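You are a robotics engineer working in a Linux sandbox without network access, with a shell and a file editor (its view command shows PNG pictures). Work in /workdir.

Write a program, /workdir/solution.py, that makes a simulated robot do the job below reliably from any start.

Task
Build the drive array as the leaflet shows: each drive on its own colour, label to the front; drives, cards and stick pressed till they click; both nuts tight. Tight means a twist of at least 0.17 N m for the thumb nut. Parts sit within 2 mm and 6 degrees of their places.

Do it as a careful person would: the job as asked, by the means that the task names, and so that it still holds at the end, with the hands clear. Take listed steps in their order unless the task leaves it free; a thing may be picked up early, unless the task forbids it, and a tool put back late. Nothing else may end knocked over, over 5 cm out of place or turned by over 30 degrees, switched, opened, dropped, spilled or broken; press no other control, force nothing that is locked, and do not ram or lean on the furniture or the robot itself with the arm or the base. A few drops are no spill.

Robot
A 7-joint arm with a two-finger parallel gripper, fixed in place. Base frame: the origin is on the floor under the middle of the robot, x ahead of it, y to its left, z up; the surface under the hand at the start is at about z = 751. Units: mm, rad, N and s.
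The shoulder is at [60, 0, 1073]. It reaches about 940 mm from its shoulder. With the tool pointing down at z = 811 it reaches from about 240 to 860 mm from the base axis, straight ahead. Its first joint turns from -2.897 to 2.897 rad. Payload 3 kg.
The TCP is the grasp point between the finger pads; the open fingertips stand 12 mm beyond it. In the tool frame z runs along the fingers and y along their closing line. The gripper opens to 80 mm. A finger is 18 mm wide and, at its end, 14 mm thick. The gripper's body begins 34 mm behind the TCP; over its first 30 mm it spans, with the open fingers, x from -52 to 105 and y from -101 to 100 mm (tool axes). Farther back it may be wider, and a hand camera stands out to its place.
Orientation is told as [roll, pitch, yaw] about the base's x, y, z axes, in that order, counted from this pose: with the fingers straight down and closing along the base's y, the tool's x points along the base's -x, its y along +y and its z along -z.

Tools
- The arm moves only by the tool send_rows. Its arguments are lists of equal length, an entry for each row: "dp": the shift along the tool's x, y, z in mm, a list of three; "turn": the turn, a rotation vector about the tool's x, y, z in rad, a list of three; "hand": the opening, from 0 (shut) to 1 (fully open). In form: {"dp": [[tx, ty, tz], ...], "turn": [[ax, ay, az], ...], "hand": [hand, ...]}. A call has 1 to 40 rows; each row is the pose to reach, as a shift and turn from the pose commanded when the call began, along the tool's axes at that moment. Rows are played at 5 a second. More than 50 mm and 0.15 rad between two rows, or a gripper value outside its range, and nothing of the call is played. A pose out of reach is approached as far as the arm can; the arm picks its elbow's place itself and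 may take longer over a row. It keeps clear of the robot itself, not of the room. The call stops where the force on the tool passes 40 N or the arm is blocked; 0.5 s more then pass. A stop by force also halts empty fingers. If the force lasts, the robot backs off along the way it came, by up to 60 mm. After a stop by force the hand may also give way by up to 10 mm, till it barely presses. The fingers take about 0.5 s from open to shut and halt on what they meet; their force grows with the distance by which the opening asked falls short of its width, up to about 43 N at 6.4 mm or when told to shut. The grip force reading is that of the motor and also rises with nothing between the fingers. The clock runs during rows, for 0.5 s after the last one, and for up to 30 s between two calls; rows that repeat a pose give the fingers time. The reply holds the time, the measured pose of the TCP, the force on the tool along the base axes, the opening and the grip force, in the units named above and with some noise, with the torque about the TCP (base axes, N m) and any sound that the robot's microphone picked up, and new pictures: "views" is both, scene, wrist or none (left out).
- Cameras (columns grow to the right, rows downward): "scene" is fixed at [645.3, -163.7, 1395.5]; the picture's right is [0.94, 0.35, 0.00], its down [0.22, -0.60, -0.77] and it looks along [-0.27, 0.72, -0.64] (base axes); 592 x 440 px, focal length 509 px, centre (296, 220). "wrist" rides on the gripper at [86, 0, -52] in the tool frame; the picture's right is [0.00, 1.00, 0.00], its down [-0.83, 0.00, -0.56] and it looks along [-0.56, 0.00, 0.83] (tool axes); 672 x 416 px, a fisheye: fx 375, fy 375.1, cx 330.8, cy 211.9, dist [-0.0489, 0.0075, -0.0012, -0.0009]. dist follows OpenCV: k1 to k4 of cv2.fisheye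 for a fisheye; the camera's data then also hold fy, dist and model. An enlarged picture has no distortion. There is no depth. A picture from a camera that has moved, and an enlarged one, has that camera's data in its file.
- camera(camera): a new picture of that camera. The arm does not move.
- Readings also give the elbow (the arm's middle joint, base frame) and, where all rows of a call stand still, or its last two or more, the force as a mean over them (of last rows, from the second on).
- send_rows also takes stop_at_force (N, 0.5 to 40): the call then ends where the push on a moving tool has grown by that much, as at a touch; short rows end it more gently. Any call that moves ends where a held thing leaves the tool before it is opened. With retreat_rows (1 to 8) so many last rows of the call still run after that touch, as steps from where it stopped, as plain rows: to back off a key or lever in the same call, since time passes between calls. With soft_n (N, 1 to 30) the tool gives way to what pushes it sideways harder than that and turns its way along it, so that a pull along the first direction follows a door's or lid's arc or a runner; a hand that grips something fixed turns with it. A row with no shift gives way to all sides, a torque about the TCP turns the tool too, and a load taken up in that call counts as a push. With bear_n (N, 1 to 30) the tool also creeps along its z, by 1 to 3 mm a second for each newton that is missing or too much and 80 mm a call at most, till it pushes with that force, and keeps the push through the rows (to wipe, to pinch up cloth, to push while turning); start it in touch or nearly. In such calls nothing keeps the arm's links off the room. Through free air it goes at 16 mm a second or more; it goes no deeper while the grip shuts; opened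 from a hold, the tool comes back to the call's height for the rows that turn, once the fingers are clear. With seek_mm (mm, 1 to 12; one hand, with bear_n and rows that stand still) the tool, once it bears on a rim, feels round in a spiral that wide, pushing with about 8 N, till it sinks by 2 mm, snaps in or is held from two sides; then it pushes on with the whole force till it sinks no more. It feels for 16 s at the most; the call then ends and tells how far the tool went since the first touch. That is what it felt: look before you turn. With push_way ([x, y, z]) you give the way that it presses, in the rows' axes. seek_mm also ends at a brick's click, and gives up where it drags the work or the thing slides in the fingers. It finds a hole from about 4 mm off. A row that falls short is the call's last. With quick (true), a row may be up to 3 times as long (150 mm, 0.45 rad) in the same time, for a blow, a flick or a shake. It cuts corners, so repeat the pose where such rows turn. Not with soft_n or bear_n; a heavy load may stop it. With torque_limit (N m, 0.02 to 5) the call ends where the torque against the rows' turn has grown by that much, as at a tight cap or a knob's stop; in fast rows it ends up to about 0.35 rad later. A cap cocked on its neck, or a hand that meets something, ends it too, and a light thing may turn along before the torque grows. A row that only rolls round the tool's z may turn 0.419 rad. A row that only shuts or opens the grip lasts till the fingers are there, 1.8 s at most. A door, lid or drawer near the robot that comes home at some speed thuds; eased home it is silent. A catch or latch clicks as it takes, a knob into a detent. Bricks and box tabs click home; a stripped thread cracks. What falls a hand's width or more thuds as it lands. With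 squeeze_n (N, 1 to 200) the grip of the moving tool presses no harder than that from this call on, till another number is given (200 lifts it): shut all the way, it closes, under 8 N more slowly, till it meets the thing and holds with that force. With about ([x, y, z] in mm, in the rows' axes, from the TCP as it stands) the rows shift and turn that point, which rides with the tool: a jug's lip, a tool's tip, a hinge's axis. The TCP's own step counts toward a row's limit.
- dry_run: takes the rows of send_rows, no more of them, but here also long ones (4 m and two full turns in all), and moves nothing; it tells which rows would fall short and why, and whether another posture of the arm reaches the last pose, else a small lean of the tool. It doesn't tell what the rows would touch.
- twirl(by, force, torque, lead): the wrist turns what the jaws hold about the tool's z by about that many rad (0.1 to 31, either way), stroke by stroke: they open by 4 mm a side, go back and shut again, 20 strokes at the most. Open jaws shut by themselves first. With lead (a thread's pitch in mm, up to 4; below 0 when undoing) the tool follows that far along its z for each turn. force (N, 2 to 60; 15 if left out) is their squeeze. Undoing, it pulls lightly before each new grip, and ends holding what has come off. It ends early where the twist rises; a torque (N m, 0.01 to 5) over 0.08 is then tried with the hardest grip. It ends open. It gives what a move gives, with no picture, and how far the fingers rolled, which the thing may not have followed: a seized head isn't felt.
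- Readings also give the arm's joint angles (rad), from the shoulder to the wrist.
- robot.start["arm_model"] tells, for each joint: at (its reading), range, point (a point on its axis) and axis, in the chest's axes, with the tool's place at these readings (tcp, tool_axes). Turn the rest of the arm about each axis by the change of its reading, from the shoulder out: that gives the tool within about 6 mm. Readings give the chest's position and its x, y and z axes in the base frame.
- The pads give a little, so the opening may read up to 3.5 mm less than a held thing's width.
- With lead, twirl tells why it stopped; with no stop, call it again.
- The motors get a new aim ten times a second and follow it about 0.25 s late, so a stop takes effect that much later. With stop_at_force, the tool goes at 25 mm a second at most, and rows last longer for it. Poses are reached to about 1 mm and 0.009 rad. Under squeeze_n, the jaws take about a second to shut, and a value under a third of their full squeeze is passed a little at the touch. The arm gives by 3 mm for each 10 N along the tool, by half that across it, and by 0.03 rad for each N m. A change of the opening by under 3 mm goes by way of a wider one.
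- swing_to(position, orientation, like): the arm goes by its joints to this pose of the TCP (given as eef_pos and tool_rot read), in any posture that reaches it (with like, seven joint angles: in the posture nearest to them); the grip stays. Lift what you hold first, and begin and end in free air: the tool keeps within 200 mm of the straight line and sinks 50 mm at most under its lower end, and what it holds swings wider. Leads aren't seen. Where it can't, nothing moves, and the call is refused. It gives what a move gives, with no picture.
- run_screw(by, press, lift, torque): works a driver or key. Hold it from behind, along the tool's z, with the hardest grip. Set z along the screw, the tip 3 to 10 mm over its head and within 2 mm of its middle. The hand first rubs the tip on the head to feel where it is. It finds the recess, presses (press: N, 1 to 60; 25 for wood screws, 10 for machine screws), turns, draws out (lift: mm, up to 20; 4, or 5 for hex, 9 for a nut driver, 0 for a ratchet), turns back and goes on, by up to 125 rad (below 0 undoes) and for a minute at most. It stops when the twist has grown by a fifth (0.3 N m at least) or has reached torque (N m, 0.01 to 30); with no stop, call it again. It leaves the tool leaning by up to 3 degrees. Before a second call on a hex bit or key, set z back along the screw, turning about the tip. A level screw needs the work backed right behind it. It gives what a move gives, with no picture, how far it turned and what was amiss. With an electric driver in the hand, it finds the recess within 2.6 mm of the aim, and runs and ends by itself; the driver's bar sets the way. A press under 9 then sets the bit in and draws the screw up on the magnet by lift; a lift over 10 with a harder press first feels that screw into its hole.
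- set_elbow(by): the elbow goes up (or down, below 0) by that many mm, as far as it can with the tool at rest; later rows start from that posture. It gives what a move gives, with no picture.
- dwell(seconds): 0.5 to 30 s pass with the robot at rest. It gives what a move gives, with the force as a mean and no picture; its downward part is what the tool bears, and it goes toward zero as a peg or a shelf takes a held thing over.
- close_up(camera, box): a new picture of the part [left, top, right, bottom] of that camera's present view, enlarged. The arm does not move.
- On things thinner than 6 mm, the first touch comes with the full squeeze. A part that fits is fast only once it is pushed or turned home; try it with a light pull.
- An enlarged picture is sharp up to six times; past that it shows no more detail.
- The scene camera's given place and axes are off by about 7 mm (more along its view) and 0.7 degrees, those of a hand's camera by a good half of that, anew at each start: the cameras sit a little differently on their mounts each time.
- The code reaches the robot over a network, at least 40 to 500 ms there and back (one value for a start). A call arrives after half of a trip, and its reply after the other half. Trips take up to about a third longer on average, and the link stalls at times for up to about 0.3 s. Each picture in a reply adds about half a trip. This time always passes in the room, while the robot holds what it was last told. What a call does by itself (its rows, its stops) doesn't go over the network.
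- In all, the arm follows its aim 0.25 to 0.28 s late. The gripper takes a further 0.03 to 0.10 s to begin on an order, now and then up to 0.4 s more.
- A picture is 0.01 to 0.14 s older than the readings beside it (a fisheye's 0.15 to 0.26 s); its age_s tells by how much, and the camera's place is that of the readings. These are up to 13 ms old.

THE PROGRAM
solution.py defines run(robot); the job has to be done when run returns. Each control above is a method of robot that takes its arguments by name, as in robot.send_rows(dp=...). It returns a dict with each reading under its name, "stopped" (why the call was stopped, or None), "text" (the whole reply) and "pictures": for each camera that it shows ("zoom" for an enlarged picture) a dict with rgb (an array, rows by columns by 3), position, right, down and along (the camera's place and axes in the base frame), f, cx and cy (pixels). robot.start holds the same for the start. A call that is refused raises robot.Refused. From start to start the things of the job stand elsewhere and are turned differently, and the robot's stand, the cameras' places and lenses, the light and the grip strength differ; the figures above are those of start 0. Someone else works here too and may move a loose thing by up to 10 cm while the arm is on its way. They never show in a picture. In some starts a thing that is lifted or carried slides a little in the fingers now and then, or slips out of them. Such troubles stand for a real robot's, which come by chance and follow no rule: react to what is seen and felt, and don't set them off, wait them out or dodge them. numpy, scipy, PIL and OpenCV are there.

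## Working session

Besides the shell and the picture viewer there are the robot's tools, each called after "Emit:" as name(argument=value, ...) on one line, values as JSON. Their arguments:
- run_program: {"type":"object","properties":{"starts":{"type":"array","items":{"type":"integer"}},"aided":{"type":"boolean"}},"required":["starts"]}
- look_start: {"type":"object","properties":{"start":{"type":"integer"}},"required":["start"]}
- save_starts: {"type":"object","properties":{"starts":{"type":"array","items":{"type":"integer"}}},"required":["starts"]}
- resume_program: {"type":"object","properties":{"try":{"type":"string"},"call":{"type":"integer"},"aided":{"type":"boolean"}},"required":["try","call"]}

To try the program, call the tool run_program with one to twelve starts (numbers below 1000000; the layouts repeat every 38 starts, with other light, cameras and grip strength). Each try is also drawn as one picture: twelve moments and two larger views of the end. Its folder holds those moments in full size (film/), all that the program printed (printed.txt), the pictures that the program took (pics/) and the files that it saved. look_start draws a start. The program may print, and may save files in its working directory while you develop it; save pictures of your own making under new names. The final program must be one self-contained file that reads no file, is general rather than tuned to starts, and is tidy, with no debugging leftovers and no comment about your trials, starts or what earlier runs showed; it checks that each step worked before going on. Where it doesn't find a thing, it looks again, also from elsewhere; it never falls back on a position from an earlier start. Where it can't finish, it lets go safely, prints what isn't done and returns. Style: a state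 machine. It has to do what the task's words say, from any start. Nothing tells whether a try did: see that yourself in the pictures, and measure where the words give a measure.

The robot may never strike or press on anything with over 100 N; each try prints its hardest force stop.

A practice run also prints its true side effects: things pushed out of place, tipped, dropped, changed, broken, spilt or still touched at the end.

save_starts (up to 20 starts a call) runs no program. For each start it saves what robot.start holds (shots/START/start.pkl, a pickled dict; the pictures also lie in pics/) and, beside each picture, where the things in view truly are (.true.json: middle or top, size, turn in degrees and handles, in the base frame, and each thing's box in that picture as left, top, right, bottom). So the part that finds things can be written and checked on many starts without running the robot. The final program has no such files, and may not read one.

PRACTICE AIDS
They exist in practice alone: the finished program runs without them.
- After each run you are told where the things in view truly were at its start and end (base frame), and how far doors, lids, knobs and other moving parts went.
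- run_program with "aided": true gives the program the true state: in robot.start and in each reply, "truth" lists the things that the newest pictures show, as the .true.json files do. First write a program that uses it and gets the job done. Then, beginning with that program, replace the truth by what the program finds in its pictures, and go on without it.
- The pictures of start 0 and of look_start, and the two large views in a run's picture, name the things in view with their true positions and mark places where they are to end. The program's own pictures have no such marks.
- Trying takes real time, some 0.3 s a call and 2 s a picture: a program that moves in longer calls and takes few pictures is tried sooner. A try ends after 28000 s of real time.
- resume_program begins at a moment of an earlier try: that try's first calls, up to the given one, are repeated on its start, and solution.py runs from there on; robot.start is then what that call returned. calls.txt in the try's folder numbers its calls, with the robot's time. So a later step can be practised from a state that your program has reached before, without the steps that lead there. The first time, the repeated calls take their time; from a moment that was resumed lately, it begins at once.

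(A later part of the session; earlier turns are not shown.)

```bash
cd /workdir && cat src/35_finder.py src/40_arm.py
```

```text
# ----------------------------------------------------------------------------- finding things

PALETTE = {
    'mat': (172, 160, 132), 'board': (50, 86, 60), 'purple': (112, 80, 135), 'teal': (55, 100, 98),
    'crimson': (105, 45, 40), 'white': (215, 207, 183), 'orange': (260, 152, 80), 'black': (72, 71, 69),
    'steel': (150, 146, 139), 'brass': (215, 168, 76), 'red': (205, 75, 66), 'yellow': (235, 195, 62),
    'green': (82, 158, 90), 'blue': (76, 112, 192),
}


def shade(rgb):
    """Two measures of hue and one of brightness, all of which the light merely shifts."""
    r, g, b = np.moveaxis(np.log(np.float32(rgb) + 12), -1, 0)
    return np.stack([r - g, b - g, (r + g + b) / 3], -1)


def likeness(shades, colour):
    """From 0 to 1; a colour may show paler or deeper, and darker or lighter, than it is."""
    aim = shade(PALETTE[colour])
    depth = np.linalg.norm(aim[:2])
    way = aim[:2] / (depth + 1e-3)
    d = shades - aim
    along, across = d[..., :2] @ way, d[..., :2] @ [way[1], -way[0]]
    slack = 0.05 + 0.3 * depth * (colour != 'mat'), 0.05 + 0.12 * depth
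    return np.float32(np.exp(-0.5 * ((along / slack[0]) ** 2 + (across / slack[1]) ** 2 + (d[..., 2] / 0.45) ** 2)))


def balance(picture, points):
    """Sets the picture's colour cast from points that mostly lie on the bare mat."""
    pixels = picture.project(points)
    pixels = pixels[picture.inside(pixels) & picture.unhidden(points)]
    if len(pixels) > 12:
        picture.cast = np.median(shade(sample(picture.rgb, pixels)), axis=0) - shade(PALETTE['mat'])


BINS = 8


def edge_layers(tone):
    """For each of BINS directions, how clearly an edge runs along it."""
    tone = cv2.GaussianBlur(tone, (0, 0), 0.6)
    gx, gy = (cv2.Sobel(tone, cv2.CV_32F, *d) / 4 for d in ((1, 0), (0, 1)))
    xx, yy, xy = (cv2.blur(v.sum(-1), (3, 3)) for v in (gx * gx, gy * gy, gx * gy))
    size, angles = np.sqrt(xx + yy), np.float32(np.arange(BINS) * 2 * np.pi / BINS)[:, None, None]
    return np.maximum((yy - xx) * np.cos(angles) - 2 * xy * np.sin(angles), 0) / ((size + 0.6) * (size + 0.05))


def layer_of(slants):
    return np.rint(slants / np.pi * BINS).astype(int) % BINS


# lines: middles and spans of level edge pieces; patches: (colour, points, weight); period: of its turn
Template = namedtuple('Template', 'lines patches period')


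class Overview:
    """Pictures laid onto level planes above a patch of the table, to find things by template."""

    def __init__(self, pictures, place, size, step):
        self.pictures, self.place, self.step = pictures, place, step
        x, y = np.meshgrid(*[np.arange(-s / 2, s / 2, step) for s in size])
        self.grid = np.stack([x, y, 0 * x], -1)
        self.maps = {}

    def views(self, z):
        points = apply(self.place, self.grid + UP * z)
        for picture in self.pictures:
            pixels = np.float32(picture.project(points))
            yield picture, pixels, picture.inside(pixels) & (sample(picture.past_robot, pixels) > 0)

    def edge_maps(self, z):
        """For each direction, how clearly the pictures agree on an edge along it."""
        if z not in self.maps:
            total, count = 0, 0.5
            for picture, pixels, seen in self.views(z):
                total, count = total + seen * edge_layers(sample(picture.tone, pixels)), count + seen
            self.maps[z] = np.float32(total / count)
        return self.maps[z]

    def colour_map(self, z, colour):
        if (z, colour) not in self.maps:
            total, count = 0, 0.5
            for picture, pixels, seen in self.views(z):
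                total = total + seen * likeness(shade(sample(picture.rgb, pixels)) - picture.cast, colour)
                count = count + seen
            self.maps[z, colour] = np.float32(total / count)
        return self.maps[z, colour]

    def summed(self, layers, points, yaw):
        """For each place, the mean of the layers at the points turned by yaw."""
        h, w = self.grid.shape[:2]
        total = np.zeros((h, w), np.float32)
        for layer, (x, y) in zip(layers, np.rint(apply(flat(yaw=yaw), points)[:, :2] / self.step).astype(int)):
            if abs(x) < w and abs(y) < h:
                total[max(0, -y):h - max(0, y), max(0, -x):w - max(0, x)] += \
                    layer[max(0, y):h - max(0, -y), max(0, x):w - max(0, -x)]
        return total / len(points)

    def find(self, template, count=1, apart=20.0, allowed=True):
        """The best matches as (score, pose), the best first."""
        points, spans = template.lines
        heights = [4 * int(round(z / 4)) for z in points[:, 2]]
        slants = np.arctan2(spans[:, 1], spans[:, 0])
        radius = np.linalg.norm(points[:, :2], axis=1).max()
        best = turn = np.zeros(self.grid.shape[:2], np.float32)
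        for yaw in spaced(0, template.period, 1.6 * self.step / radius)[:-1]:
            lines = self.summed([self.edge_maps(z)[k] for z, k in zip(heights, layer_of(slants + yaw))], points, yaw)
            colours = sum(weight * self.summed([self.colour_map(p[0, 2], colour)] * len(p), p, yaw)
                          for colour, p, weight in template.patches)
            score = lines * (0.1 + np.maximum(colours, 0))
            best, turn = np.maximum(best, score), np.where(score > best, np.float32(yaw), turn)
        best, found = best * allowed, []
        for _ in range(count):
            k = np.unravel_index(best.argmax(), best.shape)
            found.append((float(best[k]), self.place @ flat(*self.grid[k][:2], 0, turn[k])))
            best[np.linalg.norm(self.grid - self.grid[k], axis=-1) < apart] = 0
        return found


def ring(figure, step):
    return cut(figure, np.roll(figure, -1, 0), step)[:2]


def spread(pieces, count):
    """So many of the edge pieces, evenly spread along their length."""
    length = np.cumsum(np.linalg.norm(pieces[1], axis=1))
    pick = np.searchsorted(length, (np.arange(count) + 0.5) / count * length[-1])
    return pieces[0][pick], pieces[1][pick]


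def lattice(xs, ys, z):
    return np.array([(x, y, z) for x in xs for y in ys], float)


def chassis_template():
    patches = [('board', lattice(range(-110, 111, 44), (-55, 55), BOARD), 0.6)]
    patches += [(colour, lattice((-18, 0, 18), (y - 3.5, y + 3.5), 20), 0.15) for colour, y in BAYS.items()]
    return Template(ring(rounded(248, 130, BOARD), 20), patches, 2 * np.pi)


def mat_template():
    inner, outer = (ring(rounded(*MAT + 2 * d, 0), 70)[0] for d in (-25, 25))
    return Template(ring(rounded(*MAT, 0), 50), [('mat', inner, 1.0), ('mat', outer, -0.6)], np.pi)


def part_template(model, colours, rest=np.eye(4), period=2 * np.pi):
    """What a part shows from above as it rests; colours: one for each of its solids, or None."""
    points, spans = model.seen_edges(apply(inverse(rest), UP * 500))
    points, spans = apply(rest, points), spans @ rest[:3, :3].T
    level = np.abs(spans[:, 2]) < 0.3 * np.linalg.norm(spans, axis=1)
    patches = []
    for solid, colour in zip(model.solids, colours):
        if colour:
            corners = apply(rest, solid.vertices())
            low, high = corners.min(0), corners.max(0)
            z = 4 * int((high[2] - min(4.0, (high[2] - low[2]) / 2)) / 4 + 0.5)
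            (x, y), size = (low + high)[:2] / 2, (high - low)[:2]
            for extent, weight in ((np.maximum(size - 4, 0.5), 1.0), (size + 12, -0.6)):
                figure = rounded(*extent, z, x, y, extent.min() / (2 if size.max() < 1.1 * size.min() < 30 else 8))
                patches.append((colour, spread(ring(figure, 1), 10)[0], weight / sum(map(bool, colours))))
    return Template(spread((points[level], spans[level]), 40), patches, period)


def cube(reach):
    """The whole-numbered points that lie that far from the origin along each axis, or nearer."""
    return np.array(list(itertools.product(range(-reach, reach + 1), repeat=3)))


class Hunt:
    """Finds a part that may lie in any way, from coarse to fine; WAYS: directions all round, 15 degrees apart."""
    WAYS = unit(np.tan(np.pi / 12 * cube(3)[np.abs(cube(3)).max(1) == 3]))

    def __init__(self, pictures, part, table):
        model = part.model
        self.pictures, self.model, self.table = pictures, model, table
        self.lines = np.array([spread(model.seen_edges(model.middle + 300 * way), 32) for way in self.WAYS])
        solid = model.solids[part.colours.index(part.colour)]
        self.inside = solid.middle + 0.6 * solid.half * cube(1)[::2]
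        self.likeness = [likeness(shade(p.rgb) - p.cast, part.colour) for p in pictures]

    def scores(self, poses, offsets, step):
        """How well edges and colour match, to about that step, for each pose shifted by each offset."""
        middles = placed(poses, self.model.middle[None])[:, 0]
        spot, sums = middles.mean(0), np.zeros((2, len(poses), len(offsets)), np.float32)
        for picture, like in zip(self.pictures, self.likeness):
            shrink = 2 / step * np.linalg.norm(picture.eye - spot) / picture.f[0]
            tone, like = (cv2.resize(v, None, fx=shrink, fy=shrink, interpolation=cv2.INTER_AREA)
                          for v in (picture.tone, like))
            layers = np.pad(np.concatenate([edge_layers(tone), [like]]), [(0, 0), (40, 40), (40, 40)])
            size, row = np.array(layers.shape[:0:-1]), [1, layers.shape[2]]
            shifts = np.int32(np.rint((picture.project(spot + offsets) - picture.project(spot)) * shrink) @ row)
            sights = np.einsum('nij,ni->nj', poses[:, :3, :3], picture.eye - middles)
            points, spans = np.moveaxis(self.lines[(sights @ self.WAYS.T).argmax(1)], 1, 0)
            start, end, inside = (picture.project(placed(poses, v)) for v in (points, points + spans, self.inside))
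            slants = np.arctan2(*np.moveaxis(end - start, -1, 0)[::-1])
            for total, pixels, layer in zip(sums, (start, inside), (layer_of(slants), BINS)):
                cells = np.int32(np.clip(np.int32((pixels + 0.5) * shrink + 40), 20, size - 21) @ row + layer * size.prod())
                for column in cells.T:
                    total += layers.take(column[:, None] + shifts, mode='clip') / len(cells.T)
        sunk = placed(poses, self.model.corners)[..., 2].min(1)[:, None] + offsets[:, 2] < self.table - 1.5 * step
        return sums[0] * (0.3 * len(self.pictures) + sums[1]) * ~sunk

    def distinct(self, poses, count, step):
        """The first poses in which the part takes up different room."""
        extents = (placed(poses, self.model.corners) @ unit(cube(1)).T).max(1)
        kept = []
        for k, extent in enumerate(extents):
            if len(kept) < count and (np.abs(extents[kept] - extent).max(1) > step).all():
                kept.append(k)
        return poses[kept]

    def find(self, spot, count):
        """The likeliest poses with the part's middle near the spot."""
        back, angle = frame(-self.model.middle), np.pi / 12
        tilts = [rot(unit(np.cross(way, UP) + [1e-9, 0, 0]) * np.arccos(way[2])) for way in self.WAYS]
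        poses = np.array([frame(spot, rot(UP * k * angle) @ R) for k in range(24) for R in tilts]) @ back
        step, reach = max(self.model.radius * angle / 2, 4.0), 4
        while True:
            scores = self.scores(poses, step * cube(reach), step)
            poses[:, :3, 3] += step * cube(reach)[scores.argmax(1)]
            poses = self.distinct(poses[np.argsort(-scores.max(1))[:1500]], 40, step)
            if step < 1.3:
                return poses[:count]
            step, angle, reach = step / 2, angle / 2, 2
            turns = np.array([inverse(back) @ frame(R=rot(angle * v)) @ back for v in cube(1)])
            poses = np.vstack(poses[:, None] @ turns)

# ----------------------------------------------------------------------------- the arm

Posture = namedtuple('Posture', 'joints slack balls')


class Chain:
    """The arm's joints, with the elbow at its top."""
    UPPER, FORE, KNEE, WRIST, HAND = 316.0, 384.0, 82.5, 88.0, 207.0
    RADII = np.array([46, 46, 52, 46, 58, 58, 45, 62, 62])
    BOUNDS = np.array([[-2.8, 2.8], [-1.6, 1.6], [0.78, 3.0], [-1.3, 1.3], [0.12, 3.0], [-3.55, 1.98]])

    def __init__(self, start):
        self.shoulder = np.add(start['chest position'], start['arm_model']['point'][0])

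    def solve(self, tools):
        """For tool poses: joints 1, 2 and 4 to 7, how far they are from their bounds, balls on the arm."""
        z, tcp = tools[..., :3, 2], tools[..., :3, 3]
        hub = tcp - self.HAND * z - self.shoulder
        axis = unit(np.cross(UP, hub))
        a, b = np.hypot(self.UPPER, self.KNEE), np.hypot(self.FORE, self.KNEE)
        bend_a, bend_b = np.arctan2(self.KNEE, self.UPPER), np.arctan2(self.KNEE, self.FORE)
        for _ in range(10):
            wrist = hub - self.WRIST * unit(np.cross(z, axis))
            out, d = unit(wrist * [1, 1, 0]), np.linalg.norm(wrist, axis=-1)
            q2 = (np.arccos(wrist[..., 2] / d) - bend_a
                  - np.arccos(np.clip((a * a + d * d - b * b) / (2 * a * d), -1, 1)))
            q4 = np.pi + bend_a + bend_b - np.arccos(np.clip((a * a + b * b - d * d) / (2 * a * b), -1, 1))
            fore = out * np.sin(q2 + q4)[..., None] + UP * np.cos(q2 + q4)[..., None]
            axis = unit(axis + 2 * unit(np.cross(fore, z)))

        def turn(u, v, about):
            return np.arctan2((np.cross(u, v) * about).sum(-1), (u * v).sum(-1))

        joints = np.stack([np.arctan2(out[..., 1], out[..., 0]), q2, q4, turn(np.cross(UP, out), axis, fore),
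                           turn(fore, z, axis), wrapped(turn(axis, tools[..., :3, 1], z) + 0.785) - 0.785], -1)
        slack = np.minimum(joints - self.BOUNDS[:, 0], self.BOUNDS[:, 1] - joints).min(-1)
        wrist = wrist + self.shoulder
        balls = [tcp - k * z for k in (120, 160, 207, 235)]
        balls += [wrist - back * fore + side * axis for back, side in ((0, 0), (0, 75), (100, 85), (200, 30), (280, 0))]
        return Posture(joints, slack, np.stack(balls, -2))

    def tool(self, joints):
        q1, q2, q4, q5, q6, q7 = joints
        upper = rot(UP * q1) @ rot([0, q2, 0])
        fore = upper @ rot([0, q4, 0])
        hand = fore @ rot(UP * q5) @ rot([0, q6, 0])
        tcp = upper @ [self.KNEE, 0, self.UPPER] + fore @ [-self.KNEE, 0, self.FORE] + hand @ [-self.WRIST, 0, self.HAND]
        return frame(self.shoulder + tcp, hand @ rot(UP * q7))

    def sweep(self, start, goal):
        """Tool poses on the way from one set of joints to another."""
        count = int(np.abs(goal - start).max() / 0.04) + 2
        return [self.tool(q) for q in np.linspace(start, goal, count)]


def between(A, B, share):
    turn = rot(share * rotvec(A[:3, :3].T @ B[:3, :3]))
    return frame(A[:3, 3] + share * (B[:3, 3] - A[:3, 3]), A[:3, :3] @ turn)


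def line(A, B, step):
    count = int(np.ceil(max(distance(A, B) / step, angle_between(A, B) / 0.1, 1e-6)))
    return [between(A, B, (k + 1) / count) for k in range(count)]


class Trouble(Exception):
    """A step has not worked; args: why, and the state from which to try again."""


class Arm:
    """Keeps the commanded and the measured pose; a move tells whether it ran to its end."""
    SHUT = 0.3

    def __init__(self, robot):
        self.robot, self.chain = robot, Chain(robot.start)
        self.bias, self.grip = np.zeros(3), 80.0
        self.holding = self.clicked = False
        self.note(robot.start)
        self.home = self.read

    def note(self, reply, aim=None):
        """Takes in the readings; after a stop the commanded pose is the measured one."""
        self.read = frame(reply['eef_pos'], Rotation.from_euler('xyz', reply['tool_rot']).as_matrix() @ TOOL_DOWN)
        self.opening, self.joints = reply['opening'], reply['joint angles']
        self.force = np.array(reply.get('mean force', reply['contact_force']), float)
        self.clicked |= any(sound in str(reply.get('heard')) for sound in ('snap', 'click'))
        self.stopped = reply['stopped'] or next((k for k in reply if k.startswith('out of reach')), None)
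        self.aim = self.read if self.stopped or aim is None else aim
        self.settled = False
        if self.holding and (self.opening < self.SHUT or 'left the tool' in str(self.stopped)):
            self.holding = False
            raise Trouble('it has left the fingers', 'lost')
        return not self.stopped

    @property
    def pose(self):
        """The tool's pose as the hand camera's data have it."""
        return shifted(self.read, self.bias)

    def rows(self, poses, **options):
        """Plays one row for each pose."""
        for first in range(0, len(poses), 40):
            aims = poses[first:first + 40]
            steps = [inverse(self.aim) @ T for T in aims]
            reply = self.robot.send_rows(dp=[T[:3, 3].tolist() for T in steps],
                                         turn=[rotvec(T[:3, :3]).tolist() for T in steps],
                                         hand=[self.grip / 80] * len(steps), **options)
            if not self.note(reply, aims[-1]):
                return False
        return True

    def rest(self, rows=2, **options):
        self.settled = self.rows([self.aim] * rows, **options)
        return self.settled

    def swing(self, goal):
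        """Goes by the joints, and so keeps the elbow at its top."""
        like = np.insert(self.chain.solve(goal).joints, 2, 0.0)
        angles = Rotation.from_matrix(goal[:3, :3] @ TOOL_DOWN).as_euler('xyz')
        try:
            reply = self.robot.swing_to(position=goal[:3, 3].tolist(), orientation=angles.tolist(), like=like.tolist())
        except self.robot.Refused:
            joints = self.chain.solve(self.aim).joints, self.chain.solve(goal).joints
            return self.rows(self.chain.sweep(*joints)[1:-1] + [goal])
        return self.note(reply, goal)

    def feel(self, goal, force, step=5):
        """Moves slowly to the goal, till it pushes with that force; a load that it sheds does not count."""
        start, way = self.aim, unit((goal - self.aim)[:3, 3])
        if self.rows(line(start, goal, step), stop_at_force=min(force + max(self.force @ way - 2, 0), 40)):
            return True
        if 'on the row' in self.stopped:
            self.aim = shifted(start, way * (way @ (self.read - start)[:3, 3]))
        return False

    def trimmed(self, target, point):
        """The aim that brings the tool to the target, most exactly at a point in its own axes.

        The arm takes its aim in steps of 1 mm and half a degree, so the trims are such steps too.
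        """
        pose, notch = self.pose, np.radians(0.5)
        turn = rot(np.round(rotvec(target[:3, :3] @ pose[:3, :3].T) / notch * 0.85) * notch)
        miss = apply(target, point) - pose[:3, 3] - turn @ pose[:3, :3] @ point
        return frame(self.aim[:3, 3] + np.round(miss * [0.85, 0.85, 1]), turn @ self.aim[:3, :3])

    def lower(self, target, point, heights, force=5, way=UP):
        """Comes down to these heights over the target and trims on the way, since joints at rest stick."""
        return all(self.feel(self.trimmed(shifted(target, h * way), point), force) for h in heights)

    def seek(self, force, width):
        """Feels round on a rim till what the hand holds or bears on sinks."""
        self.rows([self.aim] * 3, bear_n=force, seek_mm=width, push_way=(self.aim[:3, :3].T @ -UP).tolist())
        self.aim = self.read

        self.grip, self.holding = float(np.clip(opening, 0, 80)), False
        return self.rest(3)

    def weigh(self):
        self.rest(8)
        return -self.force[2]

    def twirl(self, by, torque):
        """Screws on what is between the fingers; tells why it stopped, if it did."""
        self.note(self.robot.twirl(by=by, force=45, torque=torque, lead=np.sign(by) * NUT_PITCH))
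        self.grip = min(self.opening, 80.0)
        return self.stopped or ''


class Eyes:
    """The two cameras; mounts: how each of them truly sits (see Picture.correct)."""

    def __init__(self, arm):
        self.arm, self.robot = arm, arm.robot
        self.first = self.robot.start['pictures']
        self.mounts = {'wrist': np.zeros(6), 'scene': np.zeros(6)}
        self.casts = {'wrist': np.zeros(3, np.float32), 'scene': np.zeros(3, np.float32)}

    def wrap(self, camera, data, tool):
        fingers = finger_solids(self.arm.opening)
        if camera == 'wrist':
            carrier, screens = tool, [(fingers + [Solid(44, 204, -100, -34)], tool)]
        else:
            shoulder, (joints, _, balls) = self.arm.chain.shoulder, self.arm.chain.solve(tool)
            elbow = shoulder + rot(UP * joints[0]) @ rot([0, joints[1], 0]) @ [Chain.KNEE, 0, Chain.UPPER]
            links = [(a, b, 60) for a, b in ((shoulder - UP * 330, shoulder), (shoulder, elbow), (elbow, balls[-1]))]
            spots = [(p, r) for a, b, r in links for p in np.linspace(a, b, 4)] + list(zip(balls, Chain.RADII))
            cubes = [Solid(1.7 * r, 1.7 * r, z - r, z + r, x, y) for (x, y, z), r in spots]
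            carrier, screens = np.eye(4), [(fingers + BODY, tool), (cubes, np.eye(4))]
        picture = Picture(data, carrier, self.mounts[camera], screens)
        picture.cast = self.casts[camera]
        return picture

    def lens(self, camera, tool):
        """The camera as it would stand with the tool there; its picture is of no use."""
        data = dict(self.first[camera])
        if camera == 'wrist':
            data.update(zip(('right', 'down', 'along'), CAMERA_AXES @ tool[:3, :3].T), position=apply(tool, CAMERA_PLACE))
        return self.wrap(camera, data, tool)

    def picture(self, camera, points=None):
        """A new picture, enlarged round the points if some are given."""
        arm = self.arm
        if not arm.settled:
            arm.rest()
        if points is None:
            data = self.robot.camera(camera=camera)['pictures'][camera]
        else:
            lens = self.lens(camera, arm.pose)
            pixels = np.clip(lens.project(points), 0, lens.size)
            shape = np.ones(2) if camera == 'wrist' else lens.size / lens.size[0]
            half = shape * np.clip((np.ptp(pixels, axis=0) / shape).max() / 2, 50, 200)
            middle = np.clip((pixels.min(0) + pixels.max(0)) / 2, half, lens.size - half)
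            box = [int(v) for v in np.r_[middle - half, middle + half]]
            data = self.robot.close_up(camera=camera, box=box)['pictures']['zoom']
        tool = arm.pose
        if camera == 'wrist':
            tool = shifted(arm.read, data['position'] - apply(arm.read, CAMERA_PLACE))
            arm.bias += 0.3 * (tool - arm.pose)[:3, 3]
        return self.wrap(camera, data, tool)
```

```bash
cd /workdir && cat devtail.py t49.py t48.py sn.py ed.py
```

```text
# ---- development wrapper
import pickle, time, os, traceback
np.set_printoptions(precision=2, suppress=True, linewidth=220)
import sys,types
_M=types.ModuleType('core'); sys.modules['core']=_M
for _c in (Solid,Model,Plan,Grip): _c.__module__='core'; setattr(_M,_c.__name__,_c)
LOG=open('log.txt','w'); T0=time.time()
def log(*a): print(*a,file=LOG,flush=True)
def brief(T): return '%s r%s'%(T[:3,3].round(1),np.degrees(rotvec(T[:3,:3])).round(1))
class Spy:
    def __init__(s,robot,n=0): s.r=robot; s.n=n; s.start=robot.start; s.Refused=robot.Refused; s.job=None; s.pics=0; s.inhand=None
    def __getattr__(s,name):
        def call(**kw):
            try: r=getattr(s.r,name)(**kw)
            except s.Refused as e: log('    REFUSED',name,str(e)[:200]); s.n+=1; raise
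            s.n+=1
            if 'truth' in r and s.job: watch(s,r)
            if 'eef_pos' not in r: s.pics+=1; return r
            extra=[l for l in r['text'].split('\n') if l.split(':')[0] not in ('t','eef_pos','tool_rot','contact_force','wrist_torque','opening','grip_force','joint angles','elbow','chest position','chest axes','mean force','mean torque') and not l.startswith('joints allow')]
            extra=['STOP' if l.startswith('stopped in row') and 'as much as was asked' in l else l for l in extra]
            opts={k:(np.round(v,2).tolist()) for k,v in kw.items() if k not in('dp','turn','hand','like','orientation','position')}
            j=s.job; rel=''
            T=j and shifted(frame(r['eef_pos'],Rotation.from_euler('xyz',r['tool_rot']).as_matrix()@TOOL_DOWN),j.arm.bias)
            if j and j.held is not None and j.state in('insert','park'): rel='rel '+brief(inverse(j.goal)@T@j.held)
            elif j and j.state in('press','tighten'): rel='tcp '+str(apply(inverse(j.goal),T[:3,3]).round(1))+(' left %.1f'%(T[2,3]-j.target[2,3]) if j.state=='press' else ' q%s'%np.round(r['joint angles'],1) if name=='twirl' else '')
            extra=[l for l in extra if not l.startswith('stops so far')]
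            if extra or rel or (j and j.state=='pick' and kw.get('dp') and not np.any(kw['dp'])):
                log('    #%d %s'%(s.n,name[:5]),len(kw.get('dp',())),opts or '','t%.0f'%r['t'],'F',r.get('mean force',r['contact_force']),'Q',r.get('mean torque',r['wrist_torque']),'o',r['opening'],rel,' | '.join(extra)[:400])
            return r
        return call
SEEN=[]; KEY={'card':'controller'}
def watch(s,r):
    j=s.job; things=r['truth']; things=things.get('things',things) if isinstance(things,dict) else things
    tool=frame(r['eef_pos'],Rotation.from_euler('xyz',r['tool_rot']).as_matrix()@TOOL_DOWN) if 'eef_pos' in r else j.arm.read
    for t in things:
        c=np.array(t['centre']); rel=apply(inverse(tool),c)
        if j.held is not None and KEY.get(j.part.kind,j.part.kind) in t['name'] and (j.part.kind!='drive' or j.part.colours[1] in t['name']) and np.linalg.norm(rel-apply(j.held,j.part.model.middle))<35:
            d=apply(inverse(tool@j.held),c)-j.part.model.middle; v=np.r_[d,t.get('tilt',0),np.degrees(wrapped(np.radians(t['yaw'])-yaw_of(tool@j.held),np.pi))]
            if getattr(s,'inhand',None) is None or s.inhand[0] is not j.held or np.abs(v-s.inhand[1]).max()>1.9: log('    HELD #%d'%s.n,j.state,t['name'],v.round(1)); s.inhand=(j.held,v)
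            SEEN.append((t['name'],c,t['yaw'],t.get('tilt',0))); del SEEN[:-400]
        elif not any(n==t['name'] and np.linalg.norm(c-p)<2.5 and abs(wrapped(y-t['yaw'],360))<4 and abs(k-t.get('tilt',0))<4 for n,p,y,k in SEEN+FIRST):
            if any(n==t['name'] for n,*_ in FIRST) and s.n>32: log('    TRUTH #%d'%s.n,j.state,t['name'],c,t['yaw'],t.get('tilt'))
            FIRST.append((t['name'],c,t['yaw'],t.get('tilt',0)))
FIRST=[]
def packed(p): return dict({a:b for a,b in vars(p).items() if a not in('tone','rgb','past_robot')},jpg=cv2.imencode('.jpg',p.rgb,[1,95])[1])
def unpacked(v):
    p=Picture.__new__(Picture); vars(p).update(v); p.rgb=cv2.imdecode(v['jpg'],1); return p
FITS=[]
def keep(tag,model,pictures,pose,f,more=''):
    name=next((n for n,m in MODELS.items() if m is model),'?')
    log('    fit',len(FITS),tag,name,'q%.2f'%f.quality,[len(e.points) for e in f.edges],'d',brief(inverse(pose)@f.pose),more,'s%.2f'%f.spread[:2].max())
    FITS.append(0); pickle.dump((name,[packed(p) for p in pictures],pose,f.pose),open('fit%03d.pkl'%(len(FITS)-1),'wb'))
_fit=fit; LAST=[]
def fit(pictures,model,pose,*a,**k):
    f=_fit(pictures,model,pose,*a,**k); LAST[:]=[pictures]; FL.append(f); del FL[:-60]
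    return f
JOB=[]
_loose,_held,_seated=Scene.fit_loose,Scene.fit_held,Scene.fit_seated
def loose(s,part,pictures,pose,reach):
    f=_loose(s,part,pictures,pose,reach)
    if len(pictures)<=2 or (len(pictures)==3 and reach==2): keep('loose',part.model,pictures,pose,f)
    return f
FL=[]
_refine=Scene.refine_scene_camera
def refine(s,part,held,pictures):
    if not s.sights: return
    n=len(s.marks); _refine(s,part,held,pictures)
    if len(s.marks)>n: log('    refined by',s.marks[-1].pose[:3,3].round(1),s.eyes.mounts['scene'].round(1))
Scene.refine_scene_camera=refine
_refit=Scene.refit_chassis
def refit_(s,pictures,*a):
    FL.clear(); before=s.chassis; ok=_refit(s,pictures,*a)
    keep('',MODELS['chassis'],pictures[:2],before,FL[-1]._replace(pose=s.chassis),' '.join('%d'%(100*f.quality) for f in FL)+' NOT'*(not ok)); return ok
Scene.refit_chassis=refit_
def held_(s,part,held,pictures,pivots):
    FL.clear(); r=_held(s,part,held,pictures,pivots); tool=LAST[0][0].carrier; b=max(FL,key=lambda f:f.quality)
    keep('held',part.model,LAST[0],tool@held,b,'nom q%.2f %s'%(FL[0].quality,(inverse(tool@held)@FL[0].pose)[:3,3].round(1))+' SURE'*bool(r.sure)+' SLID'*bool(r.slid)); return r
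def seated(s,part,seat,heights):
    fits=_seated(s,part,seat,heights); b=max(fits,key=lambda f:f.quality)
    keep('seated',part.model,LAST[0],seat,b,' '.join('%d'%(100*f.quality) for f in fits[:8])); return fits
Scene.fit_loose,Scene.fit_held,Scene.fit_seated=loose,held_,seated
def snapshot(job,spy):
    sc=job.scene; d=dict(n=spy.n,arm={k:v for k,v in vars(job.arm).items() if k not in('robot','chain')},
        job={k:v for k,v in vars(job).items() if k not in('robot','arm','scene','part')},mat=sc.room.mat,leaflet=sc.room.leaflet,part=sc.parts.index(job.part) if job.part else None,
        scene={k:v for k,v in vars(sc).items() if k not in('arm','eyes','parts','room','pictures','sights','marks')},eyes=dict(mounts=sc.eyes.mounts,casts=sc.eyes.casts),
        parts=[{k:v for k,v in vars(p).items() if k not in('model',)} for p in sc.parts])
    if not os.path.exists('snap0.pkl'): pickle.dump(dict(start=spy.start,pics=[packed(p) for p in sc.pictures]),open('snap0.pkl','wb'))
    pickle.dump(d,open('snap%d.pkl'%spy.n,'wb'))
def restore(robot,folder,n):
    z=pickle.load(open(folder+'/snap0.pkl','rb')); d=pickle.load(open(folder+'/snap%d.pkl'%n,'rb'))
    spy=Spy(robot,n); spy.start=z['start']; job=Job(spy); vars(job.arm).update(d['arm']); vars(job).update(d['job']); sc=job.scene; vars(sc).update(d['scene']); vars(sc.eyes).update(d['eyes'])
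    sc.room=Room(job.arm.chain,d['mat']); sc.room.leaflet=d['leaflet']; sc.pictures=[unpacked(v) for v in z['pics']]; order=[]
    for v in d['parts']:
        p=next(p for p in sc.parts if p.name==v['name']); vars(p).update({k:x for k,x in v.items() if k not in('entry','click','seats','weight','early')}); order.append(p)
    if d['part'] is not None: job.part=order[d['part']]
    return spy,job
def drop(job,rng):
    arm,sc=job.arm,job.scene; o=job.outline(); top=sc.room.aloft(arm.aim,o); mode='rise' if rng.random()<0.65 else 'swing'; tilt=0
    try:
        if mode=='rise':
            h=rng.uniform(0.1,1)*(top-arm.aim)[2,3]; arm.feel(raised(arm.aim,h),8,15)
            if h>50 and rng.random()<0.7:
                tilt=rng.uniform(0,0.35); a=rng.uniform(0,6.3); T=frame(arm.aim[:3,3],rot(tilt*np.array([np.cos(a),np.sin(a),0]))@arm.aim[:3,:3])
                if sc.room.margin(T,o)[1]>10 and h>(top-arm.aim)[2,3]*0.7: arm.feel(T,5,15)
            arm.grip=min(80,arm.opening+6); arm.rest(6)
        else:
            goal=sc.room.aloft(job.plan.end@inverse(job.held),o); s=rng.uniform(0.1,0.9); path=arm.chain.sweep(arm.chain.solve(top).joints,arm.chain.solve(goal).joints)
            T=sc.room.aloft(path[int(s*len(path))],o); sc.travel(T,o); way=unit((goal-top)[:3,3]*[1,1,0]); arm.grip=min(80,arm.opening+6); h=s
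            arm.rows([shifted(T,way*12*k) for k in (1,2,3,3,3,3)])
    except Trouble as t: log('   (%s)'%t.args[0])
    arm.holding=False; job.setbacks+=1; job.state=job.trace(); log('DROPPED',job.part.name,mode,'%.1f tilt%.2f'%(h,tilt),job.state)
_study=Scene.study; _side=Scene.side_look; SIDE=[]
def side(s,*a,**k):
    p=_side(s,*a,**k); SIDE.append(p); del SIDE[:-3]; return p
def study(s,part):
    p0=part.pose; FL.clear()
    try: _study(s,part)
    finally:
        if FL: keep('study',part.model,list(SIDE),p0,max(FL[-16:],key=lambda f:f.quality),'-> '+('NONE' if part.pose is None else 'mid %s z%s'%(apply(part.pose,part.model.middle).round(1),part.pose[2,:3].round(2))))
Scene.study,Scene.side_look=study,side
DROPS={}; RESUME=None; ONLY=None; HOOK=None; Job.PATIENCE=7
_print=print
def print(*a,**k):
    if not k: _print('TROUBLE',*a,file=LOG,flush=True)
    _print(*a,**k)
def run(robot):
    if RESUME: spy,job=restore(robot,*RESUME)
    else: spy=Spy(robot); job=Job(spy)
    spy.job=job; last=None; JOB[:]=[job]; skipped=0
    global ONLY
    rng=np.random.default_rng(int(abs(spy.start['pictures']['scene']['position'][0])*1000)); dropping={p.name for p in job.scene.parts if rng.random()<DROPS.get(p.kind,0)}
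    if HOOK and HOOK(job): return
    while job.state!='end':
        st=job.state
        if job.scene.room and st in('choose','locate','insert','tighten','examine','pick','check','press','search','lost','finish'): snapshot(job,spy)
        if st=='choose':
            if last in('survey','search'):
                if last=='search': pickle.dump([packed(p) for p in job.scene.pictures],open('wide%d.pkl'%spy.n,'wb'))
                if last=='survey': log('mount',job.scene.eyes.mounts,'chassis',brief(job.scene.chassis),'mat',brief(job.scene.room.mat))
                for p in job.scene.parts:
                    if not p.done: log('   at',p.name,None if p.pose is None else brief(p.pose),round(p.facing,2) or '')
            if ONLY: job.scene.parts.sort(key=lambda p:not any(k in p.name for k in ONLY))
            if ONLY and all(p.done for p in job.scene.parts if any(k in p.name for k in ONLY)): break
        log('#%d pic%d %s %s (%.0fs)'%(spy.n,spy.pics,st,job.part.name if job.part and st=='locate' else '',time.time()-T0))
        try: job.step()
        except Exception: log(traceback.format_exc()); _print('CRASH',traceback.format_exc()[-400:]); break
        if st=='lift' and job.state=='carry' and job.part.name in dropping and not RESUME: dropping.remove(job.part.name); drop(job,rng)
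        if st=='locate' and job.state=='pick':
            p=job.plan; h=p.grip.hold
            log('    plan %.1f w%.0f lean%.0f pad'%(p.cost,p.grip.width,np.degrees(lean_of(h))),apply(h,PAD).round(1),np.round(p.openings,1),p.seated,'z%.0f'%(p.end[2,3]-752),'' if upright(p.start) else 'FALLEN %s>%s'%(p.start[2,:3].round(1),p.end[2,:3].round(1)),'turn%.0f'%np.degrees(p.turn) if p.turn else '',round(job.part.facing,2) or '')
        if st=='give_up' and job.part and skipped<3:
            skipped+=1; job.part.done=True; job.part.seat=job.part.seats[0] if job.part.seat is None else job.part.seat; job.held=None; job.arm.holding=False; job.state='choose'; job.setbacks=0
        last=st
    _print('done',sum(p.done for p in job.scene.parts)-skipped,'real %.0fs'%(time.time()-T0))
import sys,re,glob
for d in sorted(glob.glob('runs/%s_start*'%sys.argv[1])):
    L=open(d+'/log.txt').read().split('\n'); print('==',d[5:]); cur=None; n=0
    def flush(end):
        global cur
        if cur:
            o=[]
            for x in cur:
                if o and o[-1][0]==x: o[-1][1]+=1
                else: o.append([x,1])
            print('  ',' '.join(x+('*%d'%k if k>1 else '') for x,k in o)[:330],end)
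        cur=None
    name=''
    for l in L:
        m=re.match(r'#(\d+) pic\d+ (\w+) (.*)\(',l)
        if m:
            n=int(m[1])
            if m[2]=='locate':
                if cur and m[3].strip()!=name: flush('OK')
                name=m[3].strip()
            if m[2]=='give_up': flush('FAILED')
        if l.startswith('DROPPED'): flush('OK?'); cur=['#%d %s %s:'%(n,name,l.split()[-4][0]+l.split()[-3])]
        elif 'left the fingers' in l: cur=(cur or [])+['#%d %s REAL:'%(n,name)]
        elif cur is not None:
            if ' study ' in l and 'z[' in l:
                z=[float(v) for v in re.search(r'z\[(.*?)\]',l)[1].split()]; k=max(range(3),key=lambda i:abs(z[i])); h=float(re.search(r'mid \[(.*?)\]',l)[1].split()[2])-752
                t='%s%s%d'%(('XYU' if z[k]>0 else 'xyz')[k],'~' if abs(z[k])<.99 else '',h)
                if t not in cur[-3:]: cur.append(t)
            elif l.startswith('TROUBLE') and 'Not done' not in l:
                t='['+l.split(': ',1)[-1].replace('the hand has ','').replace('it is ','')[:22]+']'
                cur.append(t)
            elif l.startswith('    plan') and 'turn' in l: cur.append(re.search(r'turn\S+',l)[0])
    flush('(end)')
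from sn import *
import sys,time
run=sys.argv[1]; job=job_at(run,int(sys.argv[2])); sc=job.scene; part=job.part
if part.pose is None: part.pose=part.last
t0=time.time(); r=sc.planner(part).plan(part.pose,sc.free_seats(part))
print(part.name,brief(inverse(sc.chassis)@part.pose),'cost',r.cost,'turn',np.degrees(r.turn),r.openings,r.seated,r.grip.width,brief(r.start@r.grip.hold),'%.0fs'%(time.time()-t0))
from showfit import *
import glob,re
np.set_printoptions(precision=2,suppress=True,linewidth=200)
def unpacked(v):
    p=Picture.__new__(Picture); vars(p).update(v); p.rgb=cv2.imdecode(v['jpg'],1); return p
def snaps(run): return sorted(int(re.findall(r'snap(\d+)',f)[0]) for f in glob.glob('runs/%s/snap*.pkl'%run))[1:]
def snap(run,n=None):
    z=pickle.load(open('runs/%s/snap0.pkl'%run,'rb')); d=pickle.load(open('runs/%s/snap%d.pkl'%(run,n or snaps(run)[0]),'rb'))
    d['pics']=[unpacked(v) for v in z['pics']]; d['start']=z['start']
    d['scenepic']=Picture(z['start']['pictures']['scene'],np.eye(4),d['eyes']['mounts']['scene'],[])
    return d
def sheet(ims,w=3):
    while len(ims)%w: ims.append(ims[0]*0)
    Image.fromarray(np.vstack([np.hstack(ims[i:i+w]) for i in range(0,len(ims),w)])).save('tmp/v.png')
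class FakeRobot:
    def __init__(s,start): s.start=start
def job_at(run,n):
    d=snap(run,n); job=Job(FakeRobot(d['start'])); vars(job.arm).update(d['arm']); vars(job).update(d['job']); sc=job.scene; vars(sc).update(d['scene']); vars(sc.eyes).update(d['eyes'])
    sc.room=Room(job.arm.chain,d['mat']); sc.room.leaflet=d['leaflet']; sc.pictures=d['pics']; order=[]
    for v in d['parts']:
        p=next(p for p in sc.parts if p.name==v['name']); vars(p).update({k:x for k,x in v.items() if k not in('entry','click','seats','weight','early')}); order.append(p)
    if d['part'] is not None: job.part=order[d['part']]
    return job
def brief(T): return '%s r%s'%(T[:3,3].round(1),np.degrees(rotvec(T[:3,:3])).round(1))
def sub(path, old, new, count=1):
    path='/workdir/'+path; s=open(path).read(); assert old in s, (path, old); open(path,'w').write(s.replace(old,new,count))
def span(path, start, end, new):
    path='/workdir/'+path; s=open(path).read(); i=s.index(start); k=s.index(end,i) if end else len(s); open(path,'w').write(s[:i]+new+s[k:])
J,A,S,P,R,V,M,F='src/70_job.py','src/40_arm.py','src/60_sight.py','src/55_parts.py','src/50_room.py','src/30_vision.py','src/20_models.py','src/35_finder.py'
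```

```bash
cd /workdir && python3 t49.py 040 && cat ev.sh seg.sh && sed -n 255,275p src/55_parts.py
```

```text
== 040_start69
   #106 purple battery r45.6: U21 OK
   #246 dust filter r56.3: X6 U29 [it slid in the fingers] OK
   #442 fan r32.1: U29 OK
   #585 second comb r141.9: U29 OK
   #682 first sleeve s0.4: U28 OK
   #779 second sleeve s0.1: U28 OK
   #1053 top plate r25.1: (end)
== 040_start70
   #129 purple battery s0.7: U41 turn-30 U21 OK
   #396 fan s0.5: x12 U30 OK
   #532 first comb r60.8: U30 OK
   #1019 top plate r83.8: (end)
== 040_start71
   #107 purple battery r50.3: U21 OK
   #254 dust filter s0.5: X6 U30 OK
   #427 fan r135.9: U30 OK
   #977 top plate r130.0: (end)
== 040_start73
   #106 purple battery r111.7: U20 OK
   #324 fan r22.3: U29 OK
   #463 first comb s0.3: X7 Y48 U29 OK
   #683 second sleeve r25.4: U28 OK
== 040_start74
   #106 purple battery r55.7: U21 OK
   #246 dust filter r21.7: U36 OK
   #374 fan s0.2: U29 OK
   #464 second comb REAL: (end)
== 040_start75
   #68 purple battery r59.5: U20 OK
   #248 dust filter r27.1: U35 OK
   #419 first comb r112.1: x12 [no room for it] x11 [no room for it]*2 x12 [no room for it] x11 [no room for it] OK
   #917 second sleeve s0.5: y~6 [no room for it]*2 Y7 [no room for it] Y~6 [no room for it] y6 [no room for it] Y~6 [no room for it] y~7 [no room for it] FAILED
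   #1349 top plate s0.7: (end)
== 040_start76
   #108 purple battery r19.3: U21 OK
   #249 dust filter r115.9: X14 U29 OK
   #651 first sleeve REAL: OK?
   #651 first sleeve r98.2: U28 OK
   #740 second sleeve r127.2: X~6 [no room for it] Y6 [no room for it] X~7 [no room for it] y6 [no room for it] y~6 [no room for it]*2 X~6 [no room for it] FAILED
   #1247 first thumb nut r120.4: U9 OK
   #1359 second thumb nut s0.5: U24 [no room for it] U14 [no room for it]*2 U24 [no room for it]*2 U14 [no room for it] U24 [no room for it] FAILED
== 040_start78
   #70 purple battery s0.1: Y17 y17 U21 OK
   #329 dust filter s0.4: U40 OK
   #545 second comb r129.4: U30 OK
   #940 top plate s0.6: (end)
== 040_start79
   #107 purple battery r54.9: U21 OK
   #248 dust filter s0.5: [not where it was sough] x15 X2 x3 [not where it was] [no room for it] U29 OK
   #604 fan s0.6: x12 U29 OK
   #1119 top plate s0.2: (end)
== 040_start80
   #108 purple battery s0.7: X~12 X8 x8 [no grip takes it to it]*2 U21 OK
   #542 dust filter r157.3: U36 [the chassis is not whe]*7 FAILED
   #936 second comb s0.8: X11 X7 Y47 [the arm was stopped on]*6 FAILED
== 040_start83
   #110 purple battery s0.7: X8 x8 X9 U21 OK
   #373 dust filter r81.1: x2 [no room for it] X2 [no room for it] x2 [no room for it]*3 x2 [no room for it] x3 [no room for it] FAILED
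   #670 fan r110.0: U29 OK
   #848 second comb r31.9: U30 OK
   #1240 top plate r76.7: (end)
== 040_start85
   #77 memory card REAL: [not at its seat] x21 turn20 [the fingers did not cl] X~17 [no room for it] x~18 [no room for it] X~18 [no room for it] x~17 x1 X1 [no room for it]*2 FAILED
   #360 purple battery s0.9: X12 [no room for it] x12 [no room for it]*3 x12 [no room for it] X12 [no room for it] X13 [no room for it] FAILED
   #793 first comb REAL: U29 OK
   #889 second comb r75.5: U29 OK
   #989 first sleeve r63.4: U28 OK
   #1166 blue drive REAL: Y6 [not where it was sough] Y4 [no room for it]*3 Y4 [no room for it]*3 FAILED
   #1588 first thumb nut s0.7: z10 X~12 Y11 x~12 x~11 y~11 #1849 first thumb nut REAL: Y~12 OK
   #1960 second thumb nut r45.7: U9 [TROUBLE The drive arra] (end)
#!/bin/bash
# ev.sh run pattern [before] [after] [nth]: log lines round an event
n=$(grep -n "$2" /workdir/runs/$1/log.txt | sed -n "${5:-1}p" | cut -d: -f1)
sed -n "$((n-${3:-8})),$((n+${4:-4}))p" /workdir/runs/$1/log.txt | sed -e "s/{'stop_at_force': \([0-9]*\)[0-9.]*}/<\1/" -e "s/{'bear_n': \([0-9.]*\)[^}]*}/seek\1/" -e 's/send_ //' -e 's/, / /g' -e 's/  */ /g' -e 's/\[ /[/g' -e 's/ \]/]/g' -e 's/ t[0-9]* F/ F/' -e 's/ pic[0-9]*//' -e 's/; the commanded pose.*//' -e 's/the tool went since the first touch/went/' | { [ -n "$Q" ] && cat || sed -e 's/Q \[[^]]*\] //'; } | grep -v '^   at\|^ at ' | cut -c1-${W:-150}
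#!/bin/bash
# seg.sh run from_call to_call
awk -v a=$2 -v b=$3 '{ if (match($0,/#[0-9]+/)) n=substr($0,RSTART+1,RLENGTH-1)+0; if (n>=a && n<=b) print }' /workdir/runs/$1/log.txt | sed -e "s/{'stop_at_force': \([0-9.]*\)}/<\1/" -e 's/send_ //' -e 's/, / /g' -e 's/  */ /g' -e 's/\[ /[/g' -e 's/ \]/]/g' -e 's/ sd \[.*//' -e 's/ t[0-9]* F/ F/' -e 's/ pic[0-9]*//' | { [ -n "$Q" ] && cat || sed -e 's/Q \[[^]]*\] //'; } | grep -v '^ #[0-9]* [0-9]* <5 F[^|]*o [0-9.]* $' | cut -c1-${W:-170}

    def feasible(self, pose):
        """Which grips on the part at that pose point downward, close about level and keep above the table."""
        rows, floor = pose[2] @ self.holds, min(self.room.table, apply(pose, self.part.model.corners)[:, 2].min())
        body, tips = ((rows[:, :3] @ points.T).min(1) + rows[:, 3] - floor for points in (BODY_CORNERS, TIPS))
        return (rows[:, 2] < -0.2) & (np.abs(rows[:, 1]) < (0.2 if upright(pose) else 0.5)) & (body > 1.6) & (tips > 0.3)

    def choose(self, poses, spares, usable=True, surcharge=0.0, best=None, turn=0.0):
        """The Choice among poses of the part, for the grips that are usable; spares: {mm of opening: cost}."""
        count = len(self.grips)
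        best = best or Choice(np.full(count, np.inf), np.stack([np.eye(4)] * count), np.zeros(count), np.zeros(count))
        for pose in poses:
            k = np.flatnonzero(usable & (best.cost > surcharge + 0.05) & self.feasible(pose))
            if not len(k):
                continue
            cost, balls = self.reach_costs(pose @ self.holds[k], self.room.table + self.room.ABOVE_ALL - pose[2, 3])
            cost += 3 * np.abs(self.holds[k, :3, 1] @ pose[2, :3])
            k, cost, balls = (v[cost + surcharge < best.cost[k]] for v in (k, cost + surcharge, balls))
            tools = pose @ self.holds[k]
            gap = self.relief.body_gap(tools, balls)
            k, tools, cost = (v[gap > 2.5] for v in (k, tools, cost + np.maximum(1 - gap / 10, 0)))
```

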